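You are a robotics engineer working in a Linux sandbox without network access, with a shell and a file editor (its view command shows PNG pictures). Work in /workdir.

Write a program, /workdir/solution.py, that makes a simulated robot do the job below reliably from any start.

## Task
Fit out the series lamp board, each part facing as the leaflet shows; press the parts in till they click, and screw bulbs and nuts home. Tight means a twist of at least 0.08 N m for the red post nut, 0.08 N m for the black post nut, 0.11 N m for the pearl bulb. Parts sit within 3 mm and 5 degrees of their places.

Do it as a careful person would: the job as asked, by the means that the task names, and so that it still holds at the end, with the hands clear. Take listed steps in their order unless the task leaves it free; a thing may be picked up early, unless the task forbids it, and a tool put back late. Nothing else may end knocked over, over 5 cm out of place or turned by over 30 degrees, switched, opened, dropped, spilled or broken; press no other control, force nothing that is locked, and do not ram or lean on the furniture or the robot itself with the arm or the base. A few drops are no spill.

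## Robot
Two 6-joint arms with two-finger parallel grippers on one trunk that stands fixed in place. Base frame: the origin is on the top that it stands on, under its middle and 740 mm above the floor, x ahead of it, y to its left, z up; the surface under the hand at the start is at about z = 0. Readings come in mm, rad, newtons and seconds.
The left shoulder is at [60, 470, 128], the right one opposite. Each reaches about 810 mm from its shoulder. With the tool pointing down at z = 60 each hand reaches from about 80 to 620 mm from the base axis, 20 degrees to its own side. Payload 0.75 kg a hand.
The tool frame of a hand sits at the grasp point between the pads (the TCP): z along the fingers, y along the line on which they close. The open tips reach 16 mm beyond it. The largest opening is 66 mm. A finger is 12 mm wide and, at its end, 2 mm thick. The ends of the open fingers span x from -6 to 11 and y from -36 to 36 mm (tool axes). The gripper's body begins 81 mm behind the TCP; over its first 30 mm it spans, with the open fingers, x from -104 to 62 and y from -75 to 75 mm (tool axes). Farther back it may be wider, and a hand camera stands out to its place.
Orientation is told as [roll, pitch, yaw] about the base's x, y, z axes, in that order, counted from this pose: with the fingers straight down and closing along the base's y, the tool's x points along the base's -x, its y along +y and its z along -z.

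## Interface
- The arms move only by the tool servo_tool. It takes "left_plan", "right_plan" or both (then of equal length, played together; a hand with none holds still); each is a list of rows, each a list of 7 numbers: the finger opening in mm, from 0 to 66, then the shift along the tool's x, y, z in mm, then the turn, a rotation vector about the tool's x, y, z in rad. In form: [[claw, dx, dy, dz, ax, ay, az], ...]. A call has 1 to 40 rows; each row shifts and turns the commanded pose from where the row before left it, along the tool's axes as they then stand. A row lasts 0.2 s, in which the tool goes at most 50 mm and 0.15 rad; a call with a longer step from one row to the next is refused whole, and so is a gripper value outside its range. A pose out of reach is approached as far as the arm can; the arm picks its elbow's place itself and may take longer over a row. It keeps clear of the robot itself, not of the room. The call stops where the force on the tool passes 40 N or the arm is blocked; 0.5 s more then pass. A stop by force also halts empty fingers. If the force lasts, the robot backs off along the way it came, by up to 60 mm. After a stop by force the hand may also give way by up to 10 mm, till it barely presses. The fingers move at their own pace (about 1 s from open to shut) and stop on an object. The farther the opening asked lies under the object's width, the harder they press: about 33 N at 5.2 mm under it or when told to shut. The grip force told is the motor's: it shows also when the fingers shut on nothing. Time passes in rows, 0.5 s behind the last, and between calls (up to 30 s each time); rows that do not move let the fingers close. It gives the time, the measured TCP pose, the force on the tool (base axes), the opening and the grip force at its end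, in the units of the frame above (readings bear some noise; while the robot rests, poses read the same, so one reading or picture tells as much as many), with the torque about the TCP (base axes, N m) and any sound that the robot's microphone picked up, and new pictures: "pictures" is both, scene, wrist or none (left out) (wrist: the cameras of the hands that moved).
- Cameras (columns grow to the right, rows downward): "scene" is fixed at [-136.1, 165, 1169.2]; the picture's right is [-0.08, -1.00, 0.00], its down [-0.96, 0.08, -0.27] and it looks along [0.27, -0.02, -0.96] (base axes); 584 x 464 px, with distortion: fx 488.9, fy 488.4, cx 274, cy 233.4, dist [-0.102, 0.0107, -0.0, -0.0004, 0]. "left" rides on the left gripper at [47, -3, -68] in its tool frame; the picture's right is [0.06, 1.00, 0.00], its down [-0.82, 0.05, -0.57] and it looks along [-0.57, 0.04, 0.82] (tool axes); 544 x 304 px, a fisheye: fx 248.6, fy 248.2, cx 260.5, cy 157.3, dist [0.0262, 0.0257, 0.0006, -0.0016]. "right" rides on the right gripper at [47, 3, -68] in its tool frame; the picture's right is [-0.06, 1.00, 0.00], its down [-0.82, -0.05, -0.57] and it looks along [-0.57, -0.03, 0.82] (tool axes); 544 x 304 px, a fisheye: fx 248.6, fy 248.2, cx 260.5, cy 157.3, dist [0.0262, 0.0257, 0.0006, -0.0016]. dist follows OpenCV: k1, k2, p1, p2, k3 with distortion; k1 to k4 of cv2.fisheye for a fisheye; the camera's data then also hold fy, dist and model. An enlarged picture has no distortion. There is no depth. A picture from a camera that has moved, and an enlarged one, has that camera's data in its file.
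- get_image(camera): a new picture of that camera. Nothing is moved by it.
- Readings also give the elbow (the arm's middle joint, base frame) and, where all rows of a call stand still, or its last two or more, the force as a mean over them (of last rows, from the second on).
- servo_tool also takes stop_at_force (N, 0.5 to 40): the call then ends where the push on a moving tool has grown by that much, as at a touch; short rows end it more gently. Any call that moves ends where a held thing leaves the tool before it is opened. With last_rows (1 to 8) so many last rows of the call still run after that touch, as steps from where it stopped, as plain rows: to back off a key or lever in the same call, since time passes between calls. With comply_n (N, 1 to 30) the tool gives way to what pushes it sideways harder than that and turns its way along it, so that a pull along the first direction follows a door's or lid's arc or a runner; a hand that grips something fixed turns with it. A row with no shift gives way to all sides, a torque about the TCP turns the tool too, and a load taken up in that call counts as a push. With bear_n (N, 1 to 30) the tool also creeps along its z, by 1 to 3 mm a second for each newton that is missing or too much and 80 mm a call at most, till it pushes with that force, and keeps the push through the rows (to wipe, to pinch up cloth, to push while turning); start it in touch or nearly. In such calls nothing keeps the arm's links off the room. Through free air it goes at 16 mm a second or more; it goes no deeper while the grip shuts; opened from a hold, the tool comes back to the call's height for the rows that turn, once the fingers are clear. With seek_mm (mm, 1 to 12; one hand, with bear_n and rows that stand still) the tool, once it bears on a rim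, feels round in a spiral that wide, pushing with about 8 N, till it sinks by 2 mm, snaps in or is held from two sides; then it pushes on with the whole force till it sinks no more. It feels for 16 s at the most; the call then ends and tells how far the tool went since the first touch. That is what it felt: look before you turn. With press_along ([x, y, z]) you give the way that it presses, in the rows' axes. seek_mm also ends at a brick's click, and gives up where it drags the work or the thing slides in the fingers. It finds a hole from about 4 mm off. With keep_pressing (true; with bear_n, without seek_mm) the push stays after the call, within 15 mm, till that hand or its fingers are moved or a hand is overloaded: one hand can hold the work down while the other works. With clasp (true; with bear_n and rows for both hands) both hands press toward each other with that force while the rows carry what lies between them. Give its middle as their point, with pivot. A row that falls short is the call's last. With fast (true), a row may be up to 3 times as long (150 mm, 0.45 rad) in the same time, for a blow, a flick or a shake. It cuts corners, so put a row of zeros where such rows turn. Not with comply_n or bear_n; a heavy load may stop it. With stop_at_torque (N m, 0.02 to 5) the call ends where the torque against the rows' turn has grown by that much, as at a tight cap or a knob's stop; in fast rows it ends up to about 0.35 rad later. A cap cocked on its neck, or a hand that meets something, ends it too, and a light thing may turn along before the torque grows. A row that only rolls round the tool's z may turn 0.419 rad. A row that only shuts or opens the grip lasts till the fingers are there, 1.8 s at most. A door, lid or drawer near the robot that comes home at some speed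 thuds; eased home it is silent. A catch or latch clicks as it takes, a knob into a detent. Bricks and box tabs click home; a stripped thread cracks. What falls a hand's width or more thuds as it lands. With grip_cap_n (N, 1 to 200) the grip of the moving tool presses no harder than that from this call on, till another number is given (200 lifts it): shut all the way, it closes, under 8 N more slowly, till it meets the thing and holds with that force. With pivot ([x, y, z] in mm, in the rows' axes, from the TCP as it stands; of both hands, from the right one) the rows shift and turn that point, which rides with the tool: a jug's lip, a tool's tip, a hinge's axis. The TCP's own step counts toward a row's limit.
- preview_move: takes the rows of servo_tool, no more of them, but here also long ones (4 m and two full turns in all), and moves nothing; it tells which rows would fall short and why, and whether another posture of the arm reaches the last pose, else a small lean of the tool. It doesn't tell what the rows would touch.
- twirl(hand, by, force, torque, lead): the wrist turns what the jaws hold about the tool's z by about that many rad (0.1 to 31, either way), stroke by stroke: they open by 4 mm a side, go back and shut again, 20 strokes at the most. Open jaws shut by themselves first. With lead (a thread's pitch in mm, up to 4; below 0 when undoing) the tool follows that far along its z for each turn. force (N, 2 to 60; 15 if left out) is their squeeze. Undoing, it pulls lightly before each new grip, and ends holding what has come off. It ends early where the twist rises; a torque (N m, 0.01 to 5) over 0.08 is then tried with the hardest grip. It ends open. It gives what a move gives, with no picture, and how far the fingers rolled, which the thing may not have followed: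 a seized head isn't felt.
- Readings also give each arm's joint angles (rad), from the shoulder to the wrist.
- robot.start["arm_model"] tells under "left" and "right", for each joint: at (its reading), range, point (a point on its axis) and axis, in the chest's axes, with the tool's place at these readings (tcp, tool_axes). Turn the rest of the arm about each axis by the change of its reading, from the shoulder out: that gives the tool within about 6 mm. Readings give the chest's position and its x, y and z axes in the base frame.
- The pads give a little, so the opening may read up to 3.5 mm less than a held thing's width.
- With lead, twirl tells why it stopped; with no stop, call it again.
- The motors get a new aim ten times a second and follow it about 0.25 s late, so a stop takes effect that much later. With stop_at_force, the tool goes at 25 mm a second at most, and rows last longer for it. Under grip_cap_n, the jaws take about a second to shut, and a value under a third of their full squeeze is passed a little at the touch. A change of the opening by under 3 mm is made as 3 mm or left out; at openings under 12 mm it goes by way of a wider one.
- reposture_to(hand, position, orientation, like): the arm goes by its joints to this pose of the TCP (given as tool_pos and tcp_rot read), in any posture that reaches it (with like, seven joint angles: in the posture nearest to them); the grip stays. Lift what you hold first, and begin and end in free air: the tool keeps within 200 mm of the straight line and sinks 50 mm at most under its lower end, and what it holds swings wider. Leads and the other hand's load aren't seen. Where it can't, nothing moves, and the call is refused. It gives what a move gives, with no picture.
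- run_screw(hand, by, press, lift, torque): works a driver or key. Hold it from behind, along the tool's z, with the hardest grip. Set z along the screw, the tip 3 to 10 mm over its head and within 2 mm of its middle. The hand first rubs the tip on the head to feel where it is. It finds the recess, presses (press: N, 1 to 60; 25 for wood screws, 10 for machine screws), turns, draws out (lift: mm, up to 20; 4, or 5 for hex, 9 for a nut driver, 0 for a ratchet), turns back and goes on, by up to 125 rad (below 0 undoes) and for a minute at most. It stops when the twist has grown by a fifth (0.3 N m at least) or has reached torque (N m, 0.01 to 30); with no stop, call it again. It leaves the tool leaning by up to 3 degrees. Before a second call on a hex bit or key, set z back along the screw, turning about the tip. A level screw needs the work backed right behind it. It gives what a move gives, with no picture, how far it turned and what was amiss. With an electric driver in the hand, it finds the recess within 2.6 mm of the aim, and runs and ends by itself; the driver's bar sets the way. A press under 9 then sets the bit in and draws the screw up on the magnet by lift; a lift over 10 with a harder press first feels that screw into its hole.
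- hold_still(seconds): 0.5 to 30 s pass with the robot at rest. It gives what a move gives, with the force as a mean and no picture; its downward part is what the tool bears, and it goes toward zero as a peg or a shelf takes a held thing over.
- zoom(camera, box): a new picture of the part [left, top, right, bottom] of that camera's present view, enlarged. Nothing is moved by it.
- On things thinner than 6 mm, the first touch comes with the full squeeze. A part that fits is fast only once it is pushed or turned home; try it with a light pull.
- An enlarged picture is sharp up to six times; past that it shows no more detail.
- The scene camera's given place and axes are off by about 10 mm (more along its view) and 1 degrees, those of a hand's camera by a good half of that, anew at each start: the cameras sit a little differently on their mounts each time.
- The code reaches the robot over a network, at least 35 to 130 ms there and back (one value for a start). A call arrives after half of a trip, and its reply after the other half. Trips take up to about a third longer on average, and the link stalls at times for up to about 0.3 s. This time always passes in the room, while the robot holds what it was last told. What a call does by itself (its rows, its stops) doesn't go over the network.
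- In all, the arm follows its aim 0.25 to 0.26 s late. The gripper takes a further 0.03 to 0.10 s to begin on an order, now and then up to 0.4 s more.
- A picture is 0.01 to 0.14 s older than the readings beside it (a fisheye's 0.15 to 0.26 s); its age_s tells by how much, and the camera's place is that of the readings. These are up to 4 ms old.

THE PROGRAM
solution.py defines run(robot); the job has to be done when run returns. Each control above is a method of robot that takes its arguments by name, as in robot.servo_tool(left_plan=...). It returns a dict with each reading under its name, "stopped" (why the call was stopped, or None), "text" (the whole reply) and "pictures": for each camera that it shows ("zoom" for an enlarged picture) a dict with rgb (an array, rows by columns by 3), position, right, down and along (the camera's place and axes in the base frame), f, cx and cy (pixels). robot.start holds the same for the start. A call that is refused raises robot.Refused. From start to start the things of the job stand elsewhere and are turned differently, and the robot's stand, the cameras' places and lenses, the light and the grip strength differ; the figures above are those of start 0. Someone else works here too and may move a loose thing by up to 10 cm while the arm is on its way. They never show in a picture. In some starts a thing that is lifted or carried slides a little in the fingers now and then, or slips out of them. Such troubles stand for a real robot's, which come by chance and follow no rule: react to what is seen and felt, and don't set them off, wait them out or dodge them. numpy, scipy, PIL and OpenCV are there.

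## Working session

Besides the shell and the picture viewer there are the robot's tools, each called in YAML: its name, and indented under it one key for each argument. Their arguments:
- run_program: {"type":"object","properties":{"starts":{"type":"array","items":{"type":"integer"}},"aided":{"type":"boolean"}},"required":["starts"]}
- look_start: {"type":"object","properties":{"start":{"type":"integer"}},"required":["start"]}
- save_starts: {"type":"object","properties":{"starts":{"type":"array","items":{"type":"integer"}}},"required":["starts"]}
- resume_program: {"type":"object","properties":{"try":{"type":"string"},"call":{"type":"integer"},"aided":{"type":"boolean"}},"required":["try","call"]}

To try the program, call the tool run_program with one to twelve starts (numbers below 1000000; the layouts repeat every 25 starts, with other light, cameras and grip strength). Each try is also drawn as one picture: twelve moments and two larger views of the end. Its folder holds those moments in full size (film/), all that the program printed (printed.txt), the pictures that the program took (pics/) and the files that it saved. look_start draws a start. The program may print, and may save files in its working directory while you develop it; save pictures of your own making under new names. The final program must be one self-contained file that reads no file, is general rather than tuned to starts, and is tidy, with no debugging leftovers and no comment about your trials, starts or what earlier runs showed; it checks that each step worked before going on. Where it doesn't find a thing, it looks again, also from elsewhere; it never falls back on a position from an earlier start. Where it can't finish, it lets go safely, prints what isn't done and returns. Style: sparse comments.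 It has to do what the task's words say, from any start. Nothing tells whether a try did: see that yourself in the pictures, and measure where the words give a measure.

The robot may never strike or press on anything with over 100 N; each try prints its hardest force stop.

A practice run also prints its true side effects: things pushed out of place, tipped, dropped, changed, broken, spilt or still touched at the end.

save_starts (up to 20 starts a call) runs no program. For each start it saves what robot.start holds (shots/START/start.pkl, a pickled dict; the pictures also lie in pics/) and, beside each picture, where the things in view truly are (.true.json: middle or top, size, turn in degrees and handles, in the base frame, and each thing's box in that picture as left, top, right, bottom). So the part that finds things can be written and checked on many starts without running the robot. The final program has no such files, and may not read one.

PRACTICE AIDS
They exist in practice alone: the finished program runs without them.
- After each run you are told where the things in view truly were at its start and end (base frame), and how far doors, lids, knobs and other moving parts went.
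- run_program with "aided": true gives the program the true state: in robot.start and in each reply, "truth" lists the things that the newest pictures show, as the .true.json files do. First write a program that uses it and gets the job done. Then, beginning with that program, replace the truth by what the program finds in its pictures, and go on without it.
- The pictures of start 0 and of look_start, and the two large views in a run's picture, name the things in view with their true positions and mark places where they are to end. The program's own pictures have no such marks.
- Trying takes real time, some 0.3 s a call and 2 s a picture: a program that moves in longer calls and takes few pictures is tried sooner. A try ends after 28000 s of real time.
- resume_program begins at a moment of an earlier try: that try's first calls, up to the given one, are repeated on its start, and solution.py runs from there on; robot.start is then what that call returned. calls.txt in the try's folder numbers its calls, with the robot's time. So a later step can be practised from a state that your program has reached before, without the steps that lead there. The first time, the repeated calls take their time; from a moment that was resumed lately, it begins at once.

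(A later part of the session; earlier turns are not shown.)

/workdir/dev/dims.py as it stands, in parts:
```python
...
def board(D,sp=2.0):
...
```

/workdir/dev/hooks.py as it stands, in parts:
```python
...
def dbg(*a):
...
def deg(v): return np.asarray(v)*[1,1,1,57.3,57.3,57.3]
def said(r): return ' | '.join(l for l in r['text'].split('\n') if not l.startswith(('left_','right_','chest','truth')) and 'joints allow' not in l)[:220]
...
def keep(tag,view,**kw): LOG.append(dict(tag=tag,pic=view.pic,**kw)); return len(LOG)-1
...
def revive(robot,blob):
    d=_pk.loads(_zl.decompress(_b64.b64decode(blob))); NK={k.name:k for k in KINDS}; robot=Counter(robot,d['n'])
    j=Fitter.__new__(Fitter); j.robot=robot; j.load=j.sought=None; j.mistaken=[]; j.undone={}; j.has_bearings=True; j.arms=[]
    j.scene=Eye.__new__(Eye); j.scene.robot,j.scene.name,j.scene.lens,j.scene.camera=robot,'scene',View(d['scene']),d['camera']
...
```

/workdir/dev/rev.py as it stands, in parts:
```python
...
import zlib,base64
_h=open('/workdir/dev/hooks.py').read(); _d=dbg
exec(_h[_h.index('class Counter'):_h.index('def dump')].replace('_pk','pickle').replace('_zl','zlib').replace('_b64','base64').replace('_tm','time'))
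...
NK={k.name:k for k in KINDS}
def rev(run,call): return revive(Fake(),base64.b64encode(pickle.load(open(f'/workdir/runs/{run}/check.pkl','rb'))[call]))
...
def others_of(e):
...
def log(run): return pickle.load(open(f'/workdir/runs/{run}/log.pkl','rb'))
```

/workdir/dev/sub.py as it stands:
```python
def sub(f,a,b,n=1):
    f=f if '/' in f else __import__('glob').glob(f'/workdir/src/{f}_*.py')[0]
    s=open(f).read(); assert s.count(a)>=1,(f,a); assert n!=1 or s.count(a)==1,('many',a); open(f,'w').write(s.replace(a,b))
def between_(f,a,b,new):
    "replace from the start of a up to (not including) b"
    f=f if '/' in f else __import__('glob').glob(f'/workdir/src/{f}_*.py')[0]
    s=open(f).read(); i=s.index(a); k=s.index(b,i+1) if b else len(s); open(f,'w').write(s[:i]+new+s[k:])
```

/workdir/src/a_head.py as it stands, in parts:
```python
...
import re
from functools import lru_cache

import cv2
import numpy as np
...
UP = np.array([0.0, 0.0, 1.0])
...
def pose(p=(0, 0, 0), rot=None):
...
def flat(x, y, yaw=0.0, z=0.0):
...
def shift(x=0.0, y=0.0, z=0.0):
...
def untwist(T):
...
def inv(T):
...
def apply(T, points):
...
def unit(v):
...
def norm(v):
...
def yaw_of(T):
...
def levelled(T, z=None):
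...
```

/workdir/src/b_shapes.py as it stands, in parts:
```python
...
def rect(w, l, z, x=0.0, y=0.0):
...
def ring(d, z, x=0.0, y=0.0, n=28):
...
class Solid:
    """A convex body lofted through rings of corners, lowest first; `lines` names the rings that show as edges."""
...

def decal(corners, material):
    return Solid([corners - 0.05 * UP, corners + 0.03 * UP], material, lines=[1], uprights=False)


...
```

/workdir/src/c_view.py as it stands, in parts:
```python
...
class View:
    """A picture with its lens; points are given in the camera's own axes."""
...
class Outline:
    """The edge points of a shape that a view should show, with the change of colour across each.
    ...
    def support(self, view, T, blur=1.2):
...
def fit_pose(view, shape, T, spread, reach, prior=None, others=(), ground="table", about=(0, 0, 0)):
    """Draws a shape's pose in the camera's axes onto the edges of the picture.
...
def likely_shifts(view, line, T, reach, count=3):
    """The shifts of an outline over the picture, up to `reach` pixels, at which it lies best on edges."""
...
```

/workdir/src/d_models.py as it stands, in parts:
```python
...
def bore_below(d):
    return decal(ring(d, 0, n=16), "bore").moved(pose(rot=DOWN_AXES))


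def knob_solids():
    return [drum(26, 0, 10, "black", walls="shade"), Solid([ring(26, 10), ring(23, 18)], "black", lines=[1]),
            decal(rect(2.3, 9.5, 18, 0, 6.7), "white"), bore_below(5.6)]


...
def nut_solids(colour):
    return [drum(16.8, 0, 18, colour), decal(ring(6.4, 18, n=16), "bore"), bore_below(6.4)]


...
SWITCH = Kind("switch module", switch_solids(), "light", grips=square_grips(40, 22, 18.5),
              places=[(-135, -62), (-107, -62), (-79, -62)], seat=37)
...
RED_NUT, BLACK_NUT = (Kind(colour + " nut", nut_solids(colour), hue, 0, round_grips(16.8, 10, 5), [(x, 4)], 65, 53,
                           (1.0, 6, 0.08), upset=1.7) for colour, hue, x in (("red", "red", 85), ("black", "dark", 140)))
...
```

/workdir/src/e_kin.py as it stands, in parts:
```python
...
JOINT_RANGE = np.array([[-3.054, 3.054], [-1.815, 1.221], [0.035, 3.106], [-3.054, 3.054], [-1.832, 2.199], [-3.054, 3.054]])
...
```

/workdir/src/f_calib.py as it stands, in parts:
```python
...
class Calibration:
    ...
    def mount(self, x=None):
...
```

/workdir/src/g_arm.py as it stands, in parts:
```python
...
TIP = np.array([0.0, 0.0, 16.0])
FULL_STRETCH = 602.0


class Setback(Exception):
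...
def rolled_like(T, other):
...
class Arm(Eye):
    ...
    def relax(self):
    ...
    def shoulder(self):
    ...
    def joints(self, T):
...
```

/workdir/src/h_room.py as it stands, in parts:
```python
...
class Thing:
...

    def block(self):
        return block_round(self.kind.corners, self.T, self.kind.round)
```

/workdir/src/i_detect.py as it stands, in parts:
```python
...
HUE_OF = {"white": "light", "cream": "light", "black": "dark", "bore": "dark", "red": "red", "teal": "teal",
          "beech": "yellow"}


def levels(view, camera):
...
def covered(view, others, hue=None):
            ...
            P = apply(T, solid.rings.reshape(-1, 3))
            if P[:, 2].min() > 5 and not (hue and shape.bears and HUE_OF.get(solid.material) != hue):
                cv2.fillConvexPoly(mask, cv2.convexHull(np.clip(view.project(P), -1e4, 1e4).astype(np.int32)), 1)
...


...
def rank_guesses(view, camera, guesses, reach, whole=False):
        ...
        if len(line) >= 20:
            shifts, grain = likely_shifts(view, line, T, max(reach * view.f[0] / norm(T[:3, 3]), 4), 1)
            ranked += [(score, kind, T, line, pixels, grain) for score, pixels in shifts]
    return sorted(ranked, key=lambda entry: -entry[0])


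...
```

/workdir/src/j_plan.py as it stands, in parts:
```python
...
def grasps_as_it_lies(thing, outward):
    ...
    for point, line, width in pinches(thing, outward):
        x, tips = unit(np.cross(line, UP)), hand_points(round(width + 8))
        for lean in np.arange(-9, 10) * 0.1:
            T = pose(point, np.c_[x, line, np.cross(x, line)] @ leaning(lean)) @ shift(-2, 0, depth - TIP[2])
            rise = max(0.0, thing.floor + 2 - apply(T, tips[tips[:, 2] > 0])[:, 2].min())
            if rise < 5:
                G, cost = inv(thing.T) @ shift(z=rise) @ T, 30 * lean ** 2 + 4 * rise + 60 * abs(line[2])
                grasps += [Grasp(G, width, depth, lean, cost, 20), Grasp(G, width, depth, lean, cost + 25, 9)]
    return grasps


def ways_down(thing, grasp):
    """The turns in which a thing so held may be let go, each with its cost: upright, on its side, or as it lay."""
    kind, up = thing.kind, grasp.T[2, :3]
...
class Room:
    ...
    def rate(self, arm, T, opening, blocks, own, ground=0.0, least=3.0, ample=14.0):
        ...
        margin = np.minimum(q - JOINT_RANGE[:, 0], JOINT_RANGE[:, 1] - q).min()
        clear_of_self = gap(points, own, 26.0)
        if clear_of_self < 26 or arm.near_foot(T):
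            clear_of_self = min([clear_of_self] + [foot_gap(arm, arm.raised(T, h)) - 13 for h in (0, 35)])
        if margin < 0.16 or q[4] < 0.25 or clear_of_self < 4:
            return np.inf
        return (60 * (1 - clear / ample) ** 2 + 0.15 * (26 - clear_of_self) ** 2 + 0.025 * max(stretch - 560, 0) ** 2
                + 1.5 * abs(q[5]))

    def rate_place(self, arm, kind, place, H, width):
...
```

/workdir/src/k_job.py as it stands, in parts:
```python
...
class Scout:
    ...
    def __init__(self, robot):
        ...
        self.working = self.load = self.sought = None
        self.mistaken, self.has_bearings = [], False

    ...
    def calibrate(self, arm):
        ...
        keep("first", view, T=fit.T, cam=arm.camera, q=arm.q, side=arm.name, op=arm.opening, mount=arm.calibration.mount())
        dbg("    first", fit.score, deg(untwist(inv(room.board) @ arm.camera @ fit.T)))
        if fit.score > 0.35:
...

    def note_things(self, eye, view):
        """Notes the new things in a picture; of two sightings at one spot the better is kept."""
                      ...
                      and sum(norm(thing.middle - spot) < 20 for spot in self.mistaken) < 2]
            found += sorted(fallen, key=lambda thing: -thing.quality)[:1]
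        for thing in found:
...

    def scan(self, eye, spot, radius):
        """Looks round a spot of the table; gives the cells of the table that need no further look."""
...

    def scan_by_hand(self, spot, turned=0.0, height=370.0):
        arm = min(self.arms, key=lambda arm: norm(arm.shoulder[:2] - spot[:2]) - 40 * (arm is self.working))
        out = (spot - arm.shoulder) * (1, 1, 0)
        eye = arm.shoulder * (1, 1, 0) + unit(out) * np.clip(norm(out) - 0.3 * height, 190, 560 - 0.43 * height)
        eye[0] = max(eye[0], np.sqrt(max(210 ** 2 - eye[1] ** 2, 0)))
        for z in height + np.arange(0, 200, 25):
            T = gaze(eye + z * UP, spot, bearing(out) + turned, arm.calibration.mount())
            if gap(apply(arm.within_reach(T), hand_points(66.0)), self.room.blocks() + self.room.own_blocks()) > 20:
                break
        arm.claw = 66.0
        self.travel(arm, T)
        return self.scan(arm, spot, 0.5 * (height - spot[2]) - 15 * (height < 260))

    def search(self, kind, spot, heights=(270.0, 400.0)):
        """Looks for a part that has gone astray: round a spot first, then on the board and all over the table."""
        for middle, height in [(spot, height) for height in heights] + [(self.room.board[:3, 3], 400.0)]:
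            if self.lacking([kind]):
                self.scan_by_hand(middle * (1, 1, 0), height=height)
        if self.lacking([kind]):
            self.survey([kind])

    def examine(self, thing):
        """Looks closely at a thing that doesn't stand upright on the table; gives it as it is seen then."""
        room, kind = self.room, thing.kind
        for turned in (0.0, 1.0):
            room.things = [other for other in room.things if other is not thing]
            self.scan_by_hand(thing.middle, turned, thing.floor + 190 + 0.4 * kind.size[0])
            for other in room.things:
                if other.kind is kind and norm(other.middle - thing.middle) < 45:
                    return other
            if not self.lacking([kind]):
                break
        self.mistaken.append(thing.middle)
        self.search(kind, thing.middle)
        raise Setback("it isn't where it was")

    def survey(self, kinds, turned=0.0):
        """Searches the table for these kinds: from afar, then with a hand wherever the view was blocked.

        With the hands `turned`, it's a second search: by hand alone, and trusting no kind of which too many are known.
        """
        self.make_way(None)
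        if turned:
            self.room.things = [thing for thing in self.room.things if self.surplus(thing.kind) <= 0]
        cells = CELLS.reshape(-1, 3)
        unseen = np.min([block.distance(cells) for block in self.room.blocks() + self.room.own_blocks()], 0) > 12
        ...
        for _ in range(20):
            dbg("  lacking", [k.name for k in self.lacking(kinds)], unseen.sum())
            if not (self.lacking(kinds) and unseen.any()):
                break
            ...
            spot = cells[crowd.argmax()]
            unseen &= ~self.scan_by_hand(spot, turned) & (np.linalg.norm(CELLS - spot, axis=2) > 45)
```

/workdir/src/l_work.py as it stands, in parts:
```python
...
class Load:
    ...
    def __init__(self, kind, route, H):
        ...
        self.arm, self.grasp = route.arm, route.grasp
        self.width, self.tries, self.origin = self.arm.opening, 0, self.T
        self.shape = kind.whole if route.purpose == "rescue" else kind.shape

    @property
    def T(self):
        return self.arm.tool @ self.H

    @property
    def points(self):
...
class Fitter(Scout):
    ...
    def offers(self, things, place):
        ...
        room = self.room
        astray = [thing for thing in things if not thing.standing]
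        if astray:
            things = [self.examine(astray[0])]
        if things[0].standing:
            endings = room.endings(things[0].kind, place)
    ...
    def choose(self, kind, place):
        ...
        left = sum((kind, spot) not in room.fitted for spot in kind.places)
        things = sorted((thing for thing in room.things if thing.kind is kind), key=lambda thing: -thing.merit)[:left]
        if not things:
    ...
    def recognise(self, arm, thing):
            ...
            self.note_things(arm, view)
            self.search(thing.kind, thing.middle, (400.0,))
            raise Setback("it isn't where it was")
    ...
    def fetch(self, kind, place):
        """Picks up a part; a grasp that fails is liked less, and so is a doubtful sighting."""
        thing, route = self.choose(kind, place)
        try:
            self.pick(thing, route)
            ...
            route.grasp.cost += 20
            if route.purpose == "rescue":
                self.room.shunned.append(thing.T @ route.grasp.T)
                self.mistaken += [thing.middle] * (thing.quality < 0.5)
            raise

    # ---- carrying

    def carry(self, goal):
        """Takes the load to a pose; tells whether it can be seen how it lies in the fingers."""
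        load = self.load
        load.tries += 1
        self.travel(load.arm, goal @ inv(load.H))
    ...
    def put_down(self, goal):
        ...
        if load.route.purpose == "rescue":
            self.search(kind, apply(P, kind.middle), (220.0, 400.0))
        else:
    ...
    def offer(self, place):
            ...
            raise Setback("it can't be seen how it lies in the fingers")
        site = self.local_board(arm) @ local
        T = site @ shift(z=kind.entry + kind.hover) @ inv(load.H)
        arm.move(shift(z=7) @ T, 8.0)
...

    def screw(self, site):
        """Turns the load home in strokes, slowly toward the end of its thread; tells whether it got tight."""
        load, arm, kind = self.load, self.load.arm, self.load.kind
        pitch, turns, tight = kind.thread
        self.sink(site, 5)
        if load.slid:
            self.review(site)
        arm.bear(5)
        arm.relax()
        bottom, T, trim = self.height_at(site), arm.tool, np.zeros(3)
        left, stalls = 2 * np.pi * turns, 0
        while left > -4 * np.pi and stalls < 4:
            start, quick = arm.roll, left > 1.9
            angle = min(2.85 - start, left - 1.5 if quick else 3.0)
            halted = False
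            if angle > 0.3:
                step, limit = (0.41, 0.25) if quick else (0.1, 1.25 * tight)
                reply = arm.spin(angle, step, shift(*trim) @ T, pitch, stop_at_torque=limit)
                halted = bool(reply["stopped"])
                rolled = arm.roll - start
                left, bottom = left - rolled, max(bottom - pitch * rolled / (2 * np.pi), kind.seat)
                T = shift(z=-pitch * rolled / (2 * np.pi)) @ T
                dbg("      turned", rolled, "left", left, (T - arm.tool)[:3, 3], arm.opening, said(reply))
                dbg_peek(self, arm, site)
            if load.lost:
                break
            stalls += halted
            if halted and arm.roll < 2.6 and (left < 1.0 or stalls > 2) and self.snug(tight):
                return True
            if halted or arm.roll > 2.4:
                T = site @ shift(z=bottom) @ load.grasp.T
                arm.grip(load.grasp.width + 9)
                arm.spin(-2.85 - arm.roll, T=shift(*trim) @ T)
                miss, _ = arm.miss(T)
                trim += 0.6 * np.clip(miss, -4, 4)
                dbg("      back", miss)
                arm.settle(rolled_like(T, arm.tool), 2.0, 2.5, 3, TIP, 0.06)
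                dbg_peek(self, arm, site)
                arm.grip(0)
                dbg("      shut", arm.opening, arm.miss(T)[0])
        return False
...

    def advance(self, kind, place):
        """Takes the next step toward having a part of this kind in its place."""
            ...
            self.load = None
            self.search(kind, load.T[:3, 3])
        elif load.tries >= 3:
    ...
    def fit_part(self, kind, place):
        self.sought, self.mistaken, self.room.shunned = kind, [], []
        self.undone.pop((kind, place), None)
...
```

View /workdir/pics/m.png

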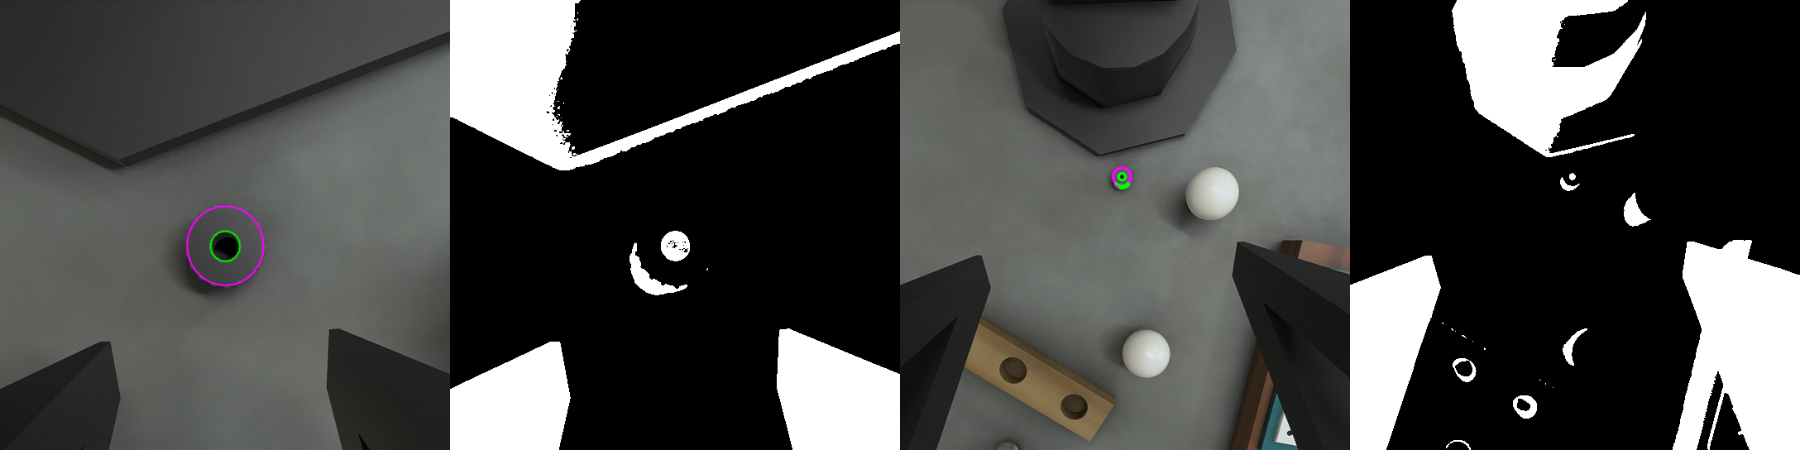

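```bash
cd /workdir && cat > /tmp/k.py <<'EOF'
exec(open('/workdir/dev/rev.py').read())
L=log('030_start6'); ims=[]
e=L[117]; v=View(e['pic']); cam=e['cam']; o=others_of(e); k=BLACK_NUT; P=e['P']; T=inv(cam)@P; lev=levels(v,cam)
line=Outline(v,k.shape,T,(),'table',70); r=16*v.f[0]/norm(T[:3,3]); print(r,likely_shifts(v,line,T,r,4))
sp=np.array([16,16,5,.02,.02,.001])
for px in (3,6,12,20):
    f=fit_pose(v,k.shape,T,sp,px,T,o,about=k.middle); print(px,f.score,deg(untwist(inv(T)@f.T)),likeness(v,lev,k,f.T,o))
line=Outline(v,k.shape,T,o); line.search(v,T,4); print(len(line),np.round(line.contrast[::6]),np.round(line.support(v,T)[::6],1),np.round(line.offset[::6,0],1),np.round(line.strength[::6,0],1))
# all part views of dark kinds
for run in sorted(glob.glob('runs/0[23]*')):
    try: t=open(run+'/dbg.txt').read()
    except: continue
    import re
    for m in re.finditer(r'== (knob|black nut).*?part \d+ ([\d.]+) ([\d.]+).*?near \d+ ([\d.]+).*?held \d+ [\d.]+ ([\d.]+)',t,re.S): print(m.groups(),end=' ')
EOF
python3 /tmp/k.py
```

```text
75.35340516063114 ([(np.float64(0.48120343682974465), array([-18.,  18.])), (np.float64(0.3260562780682713), array([-36.,  42.]))], 6)
3 0.28025484736775724 [ 0.02 -0.    0.85  0.07  0.    0.  ] 0.8687748541270904
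6 0.280498896604075 [ 0.03 -0.01  0.9   0.07  0.01  0.  ] 0.8687748541270904
12 0.28052342679508374 [ 0.03 -0.01  0.94  0.07  0.01  0.  ] 0.8687748541270904
20 0.28042518091569524 [ 0.03 -0.01  0.91  0.07  0.01  0.  ] 0.8687748541270904
188 [127. 127. 127. 127. 127. 127. 127. 127. 127. 127. 127. 127. 127. 127. 127. 127. 127. 127. 127. 127. 127. 127. 127. 127.  47.  47.  47.  47.  47.  47.  47.
  47.] [0.  0.  0.  0.  0.  0.2 0.4 0.2 0.  0.  0.  0.  0.  0.  0.  0.  0.  0.  0.  0.  0.  0.  0.  0.  0.9 1.  1.  1.  0.9 1.  1.  0.9] [ 2.2  0.1  1.1  1.5  3.1  0.3  0.3  1.3  3.3  4.1  4.3  0.2  3.3  0.9  0.2  0.1  3.8  4.3  4.2  0.3  2.2  4.   3.2 -3.4  0.4  0.1  0.  -0.1 -0.1 -0.  -0.
 -0.4] [0.2 0.  0.  0.1 0.4 0.2 0.4 0.3 0.4 0.1 0.1 0.  0.  0.  0.  0.  0.  0.2 0.3 0.  0.  0.3 0.2 0.  1.  1.  1.  1.  0.9 1.  1.  1. ]
('knob', '0.74', '0.74', '0.62', '0.73') ('black nut', '0.55', '0.55', '0.53', '0.64') ('knob', '0.74', '0.74', '0.56', '0.71') ('black nut', '0.51', '0.51', '0.49', '0.61') ('knob', '0.79', '0.79', '0.68', '0.77') ('knob', '0.76', '0.76', '0.65', '0.71') ('black nut', '0.60', '0.61', '0.53', '0.65') ('knob', '0.01', '0.05', '0.52', '0.63') ('black nut', '0.01', '0.03', '0.52', '0.74') ('knob', '0.72', '0.72', '0.60', '0.74') ('black nut', '0.62', '0.62', '0.50', '0.69') ('knob', '0.37', '0.52', '0.36', '0.86') ('black nut', '0.60', '0.60', '0.47', '0.72') ('knob', '0.77', '0.77', '0.68', '0.78') ('knob', '0.56', '0.57', '0.42', '0.79') ('black nut', '0.59', '0.59', '0.44', '0.61') 
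```

```bash
cd /workdir && cat > /tmp/ed.py <<'EOF'
exec(open('/workdir/dev/sub.py').read())
sub('b','''def decal(corners, material):
    return Solid([corners - 0.05 * UP, corners + 0.03 * UP], material, lines=[1], uprights=False)''','''def decal(corners, material, weight=1):
    return Solid([corners - 0.05 * UP, corners + 0.03 * UP], material, lines=[1] * weight, uprights=False)''')
sub('d','decal(ring(d, 0, n=16), "bore").moved','decal(ring(d, 0, n=16), "bore", 2).moved')
sub('d','decal(rect(2.3, 9.5, 18, 0, 6.7), "white")','decal(rect(2.3, 9.5, 18, 0, 6.7), "white", 3)')
sub('d','decal(ring(6.4, 18, n=16), "bore")','decal(ring(6.4, 18, n=16), "bore", 2)')
sub('i','''max(reach * view.f[0] / norm(T[:3, 3]), 4), 1)
''','''max(reach * view.f[0] / norm(T[:3, 3]), 4), 1 if guesses[1:] else 3)
''')
EOF
python3 /tmp/ed.py; cat > /tmp/k.py <<'EOF'
exec(open('/workdir/dev/rev.py').read())
for run in ('030_start6','030_start8','030_start10','030_start12','025_start7'):
  for i,e in enumerate(log(run)):
    if e['tag']=='part' and e['kind'] in('black nut','knob','red nut'):
        v=View(e['pic']); cam=e['cam']; o=others_of(e); k=NK[e['kind']]; s=identify(v,cam,levels(v,cam),o,[(k,e['P'])],16)
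        print(run,i,k.name,round(s.quality,2),round(s.fit.score,2),deg(untwist(inv(e['P'])@s.T)))
j=rev('030_start9',94); r=j.room; arm=j.arms[0]
th=[t for t in r.things if t.kind is SWITCH][0]; print(th.T[:2,3],yaw_of(th.T),arm.shoulder,norm((th.T[:3,3]-arm.shoulder)[:2]),[(t.kind.name,t.T[:2,3].round()) for t in r.things if norm(t.T[:2,3]-th.T[:2,3])<200])
for g in grasps_as_it_lies(th,unit((th.middle-arm.shoulder)*(1,1,0)))[::2]:
    T=th.T@g.T; pts=apply(T,hand_points(g.opening)); q=arm.calibration.joints(T); m=np.minimum(q - JOINT_RANGE[:, 0], JOINT_RANGE[:, 1] - q)
    x=(g.width,g.lean,gap(pts,r.own_blocks(),26),foot_gap(arm,T),foot_gap(arm,arm.raised(T,35)),gap(pts,r.blocks(th),14),m.min(),m.argmin())
    if x[2]>0 and abs(g.lean)<0.85: print(np.round(x,2),q)
EOF
python3 /tmp/k.py
```

```text
030_start6 96 knob 0.81 0.81 [ 0.72 -0.28  1.1   0.18 -0.19  0.2 ]
030_start6 112 red nut 0.64 0.64 [ 0.05  0.76  2.77 -0.32 -1.59  0.  ]
030_start6 117 black nut 0.37 0.42 [ 0.03  0.05  0.32  0.1  -0.01  0.  ]
030_start8 79 knob 0.64 0.66 [-0.48  2.35 -0.53  0.34  0.48  0.29]
030_start8 97 red nut 0.5 0.5 [ 0.72  0.26  0.29  0.34 -0.85  0.  ]
030_start8 102 black nut 0.61 0.61 [ 2.45  0.21 -0.07 -0.17 -0.72 -0.  ]
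030_start10 69 knob 0.75 0.75 [-0.67 -1.63  0.23  0.54 -0.   -0.24]
030_start10 87 red nut 0.59 0.59 [ 0.66  0.07  0.46 -1.11  0.36  0.  ]
030_start10 93 red nut 0.54 0.54 [ 0.5  -0.62  0.99  1.27  0.07  0.  ]
030_start10 98 black nut 0.64 0.64 [-0.31 -1.88 -0.89 -0.67 -0.86 -0.  ]
030_start10 104 black nut 0.67 0.67 [ 1.03 -0.01  0.53  0.36  1.15  0.  ]
030_start12 65 knob 0.46 0.64 [-1.61 -0.04  0.52  0.   -0.21 -1.69]
030_start12 71 knob 0.68 0.68 [-3.06  0.58 -0.5  -0.04  0.08 -0.03]
030_start12 87 red nut 0.61 0.61 [ 0.21  1.56  0.89 -0.28 -1.39  0.  ]
030_start12 92 black nut 0.62 0.62 [ 1.07 -0.08  0.83 -1.41 -0.94  0.  ]
030_start12 98 black nut 0.67 0.67 [-2.26  1.17 -0.32  1.28 -0.01  0.  ]
025_start7 131 knob 0.81 0.81 [-1.05 -0.7   0.07  0.15  0.14 -2.44]
025_start7 151 red nut 0.66 0.66 [ 0.05 -1.18  1.   -1.19  0.38 -0.  ]
025_start7 156 black nut 0.61 0.62 [-0.21 -0.73 -0.53 -0.89 -0.11  0.  ]
[187.18 447.51] 1.6258412336728003 [ 56.37 470.08 127.69] 132.73605467258957 [('pilot lamp module', array([166., 287.])), ('fuse carrier', array([174., 340.])), ('switch module', array([187., 448.]))]
[22.   -0.8  22.85 17.13 40.   14.   -0.    5.  ] [ 0.05  0.17  2.36  0.1   1.42 -3.06]
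[22.   -0.7  22.77 16.85 40.   14.    0.    5.  ] [ 0.05  0.08  2.41  0.1   1.35 -3.05]
[22.   -0.6  22.75 16.7  40.   14.    0.01  5.  ] [ 0.06 -0.    2.46  0.1   1.29 -3.04]
[22.   -0.5  21.51 16.69 35.55 14.    0.03  5.  ] [ 0.07 -0.09  2.51  0.09  1.22 -3.03]
[22.   -0.4   8.64 16.81 31.18 14.    0.04  5.  ] [ 0.08 -0.18  2.56  0.09  1.16 -3.01]
[22.    0.    8.54  0.85  8.9  14.    0.33  2.  ] [ 0.16 -0.54  2.77  0.03  0.91  0.24]
[22.    0.1  13.62  6.18 15.32 14.    0.39  2.  ] [ 0.13 -0.44  2.72  0.05  0.97  0.2 ]
[22.    0.2  18.47 12.25 21.11 14.    0.44  2.  ] [ 0.11 -0.34  2.66  0.07  1.03  0.17]
[22.    0.3  22.16 15.66 26.3  14.    0.5   2.  ] [ 0.09 -0.25  2.61  0.08  1.09  0.14]
[22.    0.4  22.01 15.85 30.28 14.    0.55  2.  ] [ 0.08 -0.16  2.55  0.09  1.15  0.13]
[22.    0.5  21.93 15.78 34.71 14.    0.61  2.  ] [ 0.07 -0.07  2.5   0.09  1.22  0.11]
[22.    0.6  21.93 15.86 39.72 14.    0.66  2.  ] [0.06 0.01 2.45 0.1  1.28 0.1 ]
[22.    0.7  22.   16.1  40.   14.    0.71  2.  ] [0.05 0.1  2.4  0.1  1.35 0.09]
[22.    0.8  22.15 16.47 40.   14.    0.75  2.  ] [0.05 0.18 2.35 0.1  1.41 0.08]
```

```bash
cd /workdir && cat > /tmp/ed.py <<'EOF'
exec(open('/workdir/dev/sub.py').read())
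sub('k','''        dbg("    first", fit.score, deg(untwist(inv(room.board) @ arm.camera @ fit.T)))''','''        dbg("    first", fit.score, room.board is not None and deg(untwist(inv(room.board) @ arm.camera @ fit.T)))''')
sub('k','self.mistaken, self.has_bearings = [], False','self.hints, self.mistaken, self.has_bearings = [], [], False')
sub('/workdir/dev/hooks.py','j.mistaken=[];','j.mistaken=[]; j.hints=[];')
between_('k','    def note_things(','    def scan(','''    def note(self, thing):
        """Of two sightings at one spot the better is kept."""
        room = self.room
        dbg("    seen", thing.kind.name, thing.quality, thing.T[:3, 3], yaw_of(thing.T) * 57.3, "tilt", np.degrees(np.arccos(min(thing.T[2, 2], 1))))
        rivals = [other for other in room.things if norm((other.middle - thing.middle)[:2]) < 22]
        if all(other.quality < thing.quality for other in rivals):
            room.things = [other for other in room.things if other not in rivals] + [thing]

    def note_things(self, eye, view):
        """Notes the new things in a picture, and hints of where the part sought may lie."""
        room, camera, others = self.room, eye.camera, self.fixed_shapes(eye)
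        keep("scan", view, cam=eye.camera, eye=eye.name, board=room.board, leaflet=room.leaflet,
             op=getattr(eye, "opening", 0), mount=eye.calibration.mount() if eye is not self.scene else None,
             things=[(t.kind.name, t.T, t.quality) for t in room.things], fitted=[(k.name, p) for k, p in room.fitted])
        level = levels(view, camera)
        for thing in find_things(view, camera, level, others, [thing for thing in room.things if thing.quality > 0.68]):
            if thing.quality > 0.52 and room.is_table(thing.middle):
                self.note(thing)
        if self.missing:
            known = [thing for thing in room.things if thing.quality > 0.6]
            hints = find_fallen(view, camera, level, others, known, self.sought, room.board)
            dbg("    hints", eye.name, [(round(t.quality, 2), t.middle.round().tolist()) for t in hints])
            self.hints += [hint for hint in hints if room.is_table(hint.middle)]

''')
sub('k','''    def note(self, thing):''','''    @property
    def missing(self):
        return self.sought is not None and self.surplus(self.sought) < 0

    def note(self, thing):''')
between_('k','    def scan_by_hand(','    def survey(','''    def scan_by_hand(self, spot, turned=0.0, height=370.0):
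        """Looks at a spot from high up and aslant, since dark things glare when seen from straight above."""
        arm = min(self.arms, key=lambda arm: norm(arm.shoulder[:2] - spot[:2]) - 40 * (arm is self.working))
        foot, over = arm.shoulder * (1, 1, 0), height - spot[2]
        for swing in turned + np.array([0, 0.7, -0.7, 1.4, -1.4, 2.0, -2.0]) if abs(turned) < 1 else (turned, -turned):
            yaw = bearing(spot - foot) + np.clip(swing, -2.2, 2.2)
            eye = apply(flat(*spot[:2], yaw), (-0.32 * over, 0, 0))
            if norm(eye - foot) > 190 and norm(eye) > 210 and eye[0] > 0:
                break
        eye = foot + unit(eye - foot) * np.clip(norm(eye - foot), 190, 560 - 0.43 * height)
        eye[0] = max(eye[0], np.sqrt(max(210 ** 2 - eye[1] ** 2, 0)))
        for z in height + np.arange(0, 200, 25):
            T = gaze(eye + z * UP, spot, yaw, arm.calibration.mount())
            if gap(apply(arm.within_reach(T), hand_points(66.0)), self.room.blocks() + self.room.own_blocks()) > 20:
                break
        arm.claw = 66.0
        self.travel(arm, T)
        return self.scan(arm, spot, 0.5 * over - 15 * (over < 220))

    def examine(self, hint):
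        """Looks closely where the part sought seems to lie; it is believed if it's plain, or the same from two sides."""
        seen = []
        for k, turned in enumerate((0.0, 1.3, -1.3)):
            earlier = list(self.hints)
            self.scan_by_hand(hint.middle, turned, hint.floor + 190 + 0.4 * hint.kind.size[0])
            near = [new for new in self.hints[len(earlier):] if norm(new.middle - hint.middle) < 40]
            self.hints = earlier + [new for new in self.hints[len(earlier):] if new.quality > 0.55 and new not in near]
            if not self.missing or (k and not seen and not near):
                break
            if near:
                hint = max(near, key=lambda new: new.quality)
                same = [old for old in seen if norm(old.middle - hint.middle) < 8 and abs(old.T[:3, 2] @ hint.T[:3, 2]) > 0.9]
                if hint.quality > 0.68 or same:
                    best = max(same + [hint], key=lambda thing: thing.quality)
                    return self.note(Thing(best.kind, levelled(best.T, 0.0) if best.standing else best.T))
                seen.append(hint)
        self.mistaken.append(hint.middle)

    def follow_hints(self, least, count):
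        for _ in range(count):
            self.hints = [hint for hint in self.hints if all(norm(hint.middle - spot) > 18 for spot in self.mistaken)]
            self.hints.sort(key=lambda hint: hint.quality)
            if self.missing and self.hints and self.hints[-1].quality > least:
                self.examine(self.hints.pop())
        if not self.missing:
            self.hints = []

    def search(self, spot, heights=(270.0, 400.0)):
        """Looks for the part that has gone astray: round a spot first, then on the board and all over the table."""
        for middle, height in [(spot, height) for height in heights] + [(self.room.board[:3, 3], 400.0)]:
            self.follow_hints(0.5, 2)
            if self.missing:
                self.scan_by_hand(middle * (1, 1, 0), height=height)
        self.follow_hints(0.3, 3)
        if self.missing:
            self.survey([self.sought])

''')
sub('k','''            dbg("  lacking", [k.name for k in self.lacking(kinds)], unseen.sum())
''','''            self.follow_hints(0.5, 2)
            dbg("  lacking", [k.name for k in self.lacking(kinds)], unseen.sum())
''')
sub('k','''(np.linalg.norm(CELLS - spot, axis=2) > 45)
''','''(np.linalg.norm(CELLS - spot, axis=2) > 45)
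        self.follow_hints(0.3, 6)
''')
sub('k','''        if turned:
            self.room.things =''','''        if turned:
            self.mistaken = []
            self.room.things =''')
between_('h','''    @property
    def merit''','    def block(self)','')
sub('l','key=lambda thing: -thing.merit)','key=lambda thing: -thing.quality)')
sub('l','''        astray = [thing for thing in things if not thing.standing]
        if astray:
            things = [self.examine(astray[0])]
        if things[0].standing:''','''        things = [thing for thing in things if not thing.standing] or things
        if things[0].standing:''')
sub('l','self.search(thing.kind, thing.middle, (400.0,))','self.search(thing.middle, (400.0,))')
sub('l','self.search(kind, apply(P, kind.middle), (220.0, 400.0))','self.search(apply(P, kind.middle), (215.0, 400.0))')
sub('l','self.search(kind, load.T[:3, 3])','self.search(load.T[:3, 3])')
between_('l','''            if route.purpose == "rescue":
                self.room.shunned''','    # ---- carrying','''            if route.purpose == "rescue":
                room.shunned.append(thing.T @ route.grasp.T)
                room.things.remove(thing)
                if len(room.shunned) % 3:
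                    self.hints.append(thing)
                else:
                    self.mistaken.append(thing.middle)
                self.search(thing.middle)
            raise

''')
sub('l','''        """Picks up a part; a grasp that fails is liked less, and so is a doubtful sighting."""
        thing, route = self.choose(kind, place)
''','''        """Picks up a part; a grasp that fails is liked less, and a fallen part that eludes it is doubted."""
        room, (thing, route) = self.room, self.choose(kind, place)
''')
sub('l','self.sought, self.mistaken, self.room.shunned = kind, [], []','self.sought, self.hints, self.mistaken, self.room.shunned = kind, [], [], []')
sub('i','not (hue and shape.bears and HUE_OF.get(solid.material) != hue):','not (hue and shape.bears and LOOKS.get(solid.material) != hue):')
sub('i','''          "beech": "yellow"}
''','''          "beech": "yellow"}
LOOKS = {**HUE_OF, "pit": "dark", "well": "dark"}
''')

# ---- grasps near the foot
between_('j','''        x, tips = unit(np.cross(line, UP))''','def ways_down','''        x, tips = unit(np.cross(line, UP)), hand_points(round(width + 8))
        slack = 3.0 if thing.kind.round else np.clip(np.ptp(apply(thing.T, thing.kind.corners) @ x) / 2 - 11, 3, 25)
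        for slide, lean in product((0, slack, -slack), np.arange(-9, 10) * 0.1):
            T = pose(point + slide * x, np.c_[x, line, np.cross(x, line)] @ leaning(lean)) @ shift(-2, 0, depth - TIP[2])
            rise = max(0.0, thing.floor + 2 - apply(T, tips[tips[:, 2] > 0])[:, 2].min())
            if rise < 5:
                G, cost = inv(thing.T) @ shift(z=rise) @ T, 30 * lean ** 2 + 4 * rise + 60 * abs(line[2]) + 25 * bool(slide)
                grasps += [Grasp(G, width, depth, lean, cost, 20), Grasp(G, width, depth, lean, cost + 25, 9)]
    return grasps


''')
sub('a','from functools import lru_cache\n','from functools import lru_cache\nfrom itertools import product\n')
sub('j','''        clear_of_self = gap(points, own, 26.0)
        if clear_of_self < 26 or arm.near_foot(T):
            clear_of_self = min([clear_of_self] + [foot_gap(arm, arm.raised(T, h)) - 13 for h in (0, 35)])
        if margin < 0.16 or q[4] < 0.25 or clear_of_self < 4:
            return np.inf
''','''        clear_of_self = gap(points, own, 26.0)
        if margin < 0.16 or q[4] < 0.25 or clear_of_self < 4:
            return np.inf
        if clear_of_self < 26 or arm.near_foot(T):
            clear_of_self = min([clear_of_self] + [foot_gap(arm, arm.raised(T, h)) - 13 for h in (0, 35)])
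        if clear_of_self < (4 if least > 0 else -5):
            return np.inf
''')

# ---- screwing
sub('l','''        site = self.local_board(arm) @ local
''','''        load.place = local
        site = self.local_board(arm) @ local
''')
sub('l','self.width, self.tries, self.origin = self.arm.opening, 0, self.T','self.width, self.tries, self.origin, self.place = self.arm.opening, 0, self.T, None')
between_('l','    def screw(','    def advance(','''    def screw(self, site):
        """Turns the load home in strokes, slowly toward the end of its thread; tells whether it got tight."""
        load, arm, kind = self.load, self.load.arm, self.load.kind
        pitch, turns, tight = kind.thread
        self.sink(site, 5)
        if load.slid:
            self.review(site)
        arm.bear(5)
        arm.relax()
        bottom, T, trim = self.height_at(site), arm.tool, np.zeros(3)
        left, stalls = 2 * np.pi * turns, 0
        while left > -4 * np.pi and stalls < 6:
            start, quick, halted = arm.roll, left > 1.9, False
            angle = min(2.85 - start, left - 1.5 if quick else 0.95)
            if angle > 0.3:
                step, limit = (0.41, 0.25) if quick else (0.1, 1.25 * tight)
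                reply = arm.spin(angle, step, shift(*trim) @ T, pitch, stop_at_torque=limit)
                rolled = arm.roll - start
                left, bottom = left - rolled, max(bottom - pitch * rolled / (2 * np.pi), kind.seat)
                T = shift(z=-pitch * rolled / (2 * np.pi)) @ T
                halted = bool(reply["stopped"]) or load.lost or (left < 0 and norm(arm.miss(T)[0][:2]) > 3.5)
                dbg("      turned", rolled, "left", left, (T - arm.tool)[:3, 3], arm.opening, reply[arm.name + "_ft_torque"][2], said(reply))
            stalls += halted
            if halted and arm.roll < 2.6 and (left < 1.0 or stalls > 2) and not load.lost and self.snug(tight):
                return True
            if halted or arm.roll > 2.4:
                arm.grip(load.grasp.width + 9)
                if halted and left < 1.0:
                    fit, _ = self.sight_board(arm, 16, [4, 4, 4, 0.015, 0.015, 0.02])
                    site = arm.camera @ fit.T @ load.place if fit.score > 0.45 else site
                T = site @ shift(z=bottom) @ load.grasp.T
                arm.spin(-2.85 - arm.roll, T=shift(*trim) @ T)
                miss, _ = arm.miss(T)
                trim += 0.6 * np.clip(miss, -4, 4)
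                dbg("      back", miss)
                with suppress(Setback):
                    arm.settle(rolled_like(T, arm.tool), 2.0 if left > 1.9 else 1.3, 2.5, 3, TIP, 0.06)
                arm.grip(0)
                dbg("      shut", arm.opening, arm.miss(T)[0])
        return False

    def snug(self, tight):
        """Gives the load a last bit of a turn, till it resists hard or the fingers slip; tells whether it is tight."""
        arm, twists, lasting = self.load.arm, [0.0] * 3, 0.0
        while len(twists) < 19 and arm.roll < 2.97:
            twists.append(-arm.read[:3, 2] @ arm.spin(0.03, rest=2)[arm.name + "_ft_torque"] - ROLL_FRICTION)
            dbg("      snug", twists[-1])
            lasting = max(lasting, np.mean(twists[-4:]))
            if np.mean(twists[-2:]) > tight + 0.1 or twists[-1] > 0.28:
                return True
            if lasting > tight + 0.03 and np.mean(twists[-2:]) < lasting - 0.045:
                break
        return lasting > tight + 0.03

''')
sub('a','import re\n','import re\nfrom contextlib import suppress\n')
sub('g','FULL_STRETCH = 602.0\n','FULL_STRETCH = 602.0\nROLL_FRICTION = 0.04\n')
EOF
python3 /tmp/ed.py; python3 dev/lint.py; cat >> dev/t34.py <<'EOF'
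j=rev('030_start9',94); r=j.room; th=[t for t in r.things if t.kind is SWITCH][0]; t0=time.time()
print([(round(x.cost),round(x.grasp.lean,1),foot_gap(x.arm,th.T@x.grasp.T)) for x in r.rescue_routes(th)],time.time()-t0)
EOF
python3 dev/t34.py | cut -c1-250 | tail -12
```

```text
undefined set()
unknown attrs {'self.PRIOR'}
unused {'run'}
    right 35 w 48 66.0 lean -0.5 end lean 0.54 end tilt 8 [ 120.9  -178.44    2.62]
75 switch module [297.54  31.87  60.42] 48.0 0.7 8
    right 67 w 40 60 lean 0.8 end lean 0.9 end tilt 5 [ 138.84 -160.      0.79]
    left 68 w 40 60 lean 0.8 end lean 0.9 end tilt 5 [301.   180.58   0.79]
    right 75 w 40 60 lean -0.9 end lean 0.8 end tilt 5 [ 140.   -158.84    0.79]
80 fuse carrier [289.57 -94.02  56.8 ] 48.0 0.5 8
    left 114 w 36 56 lean -0.8 end lean 0.81 end tilt 6 [160.    61.56   0.65]
    left 119 w 36 56 lean 0.6 end lean 0.9 end tilt 12 [140.   23.1   1.3]
    left 125 w 36 56 lean -0.8 end lean 0.76 end tilt 9 [141.17  22.02   0.98]
black nut [] [(125, 0.4), (125, 0.4), (125, 0.4)] 0.8 [(61, np.float64(0.5)), (61, np.float64(0.6)), (65, np.float64(0.7)), (71, np.float64(0.5)), (72, np.float64(0.6)), (76, np.float64(0.7)), (86, np.float64(0.5)), (95, np.float64(0.4))] 2.1
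pilot lamp module [] [(58, 0.4), (58, 0.4), (58, 0.4)] 0.5 [(27, np.float64(-0.5)), (32, np.float64(0.4)), (37, np.float64(0.4)), (39, np.float64(-0.4)), (42, np.float64(0.3)), (42, np.float64(-0.4)), (44, np.float64(-0.5)), (48, np.float64(-0.3))] 1
[(47, np.float64(0.3), 27.673916450631395), (49, np.float64(0.4), 27.730153727836587), (52, np.float64(0.5), 27.724885693445238), (55, np.float64(0.6), 27.851340571865702), (58, np.float64(0.7), 28.107806286072126), (70, np.float64(0.2), 21.948845336
```

```bash
cd /workdir && cat mk.sh && ls src dev runs | head -150 && wc -l src/*.py && ./mk.sh dev/e11.py && python3 dev/lint.py
```

```text
#!/bin/bash
cat src/[a-y]_*.py dev/hooks.py "$@" > solution.py; python3 -m py_compile solution.py && wc -l solution.py
dev:
b6.pkl
base0.py
common.py
dims.py
e1.py
e10.py
e11.py
e12.py
e13.py
e14.py
e15.py
e16.py
e17.py
e2.py
e3.py
e4.py
e5.py
e6.py
e7.py
e8.py
e9.py
env.py
fits6.pkl
held.py
hooks.py
lint.py
mont.py
obs6.pkl
raw.py
rect0.py
rev.py
sub.py
sum.sh
t1.py
t10.py
t11.py
t12.py
t13.py
t14.py
t15.py
t16.py
t17.py
t18.py
t19.py
t2.py
t20.py
t21.py
t22.py
t23.py
t24.py
t25.py
t26.py
t27.py
t28.py
t29.py
t3.py
t30.py
t31.py
t32.py
t33.py
t34.py
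t4.py
t5.py
t6.py
t7.py
t8.py
t9.py
truth.py

runs:
002_start1
003_start0
004_start0
005_start0
006_start3
007_start3
008_start3
009_start3
009_start4
010_start3
011_start3
012_start3
013_start0
013_start17
014_start3
015_start3
016_start3
017_start3
018_start3
019_start3
020_start1
021_start2
022_start2
023_start4
023_start5
024_start4
025_start6
025_start7
025_start8
026_start6
027_start7
028_start7
029_start7
030_start10
030_start11
030_start12
030_start6
030_start8
030_start9

src:
a_head.py
b_shapes.py
c_view.py
d_models.py
e_kin.py
f_calib.py
g_arm.py
h_room.py
i_detect.py
j_plan.py
k_job.py
l_work.py
    82 src/a_head.py
   113 src/b_shapes.py
   243 src/c_view.py
   187 src/d_models.py
    39 src/e_kin.py
    68 src/f_calib.py
   273 src/g_arm.py
    90 src/h_room.py
   247 src/i_detect.py
   273 src/j_plan.py
   288 src/k_job.py
   465 src/l_work.py
  2368 total
2457 solution.py
undefined set()
unknown attrs {'self.PRIOR'}
unused {'run', 'dbg_peek'}
```

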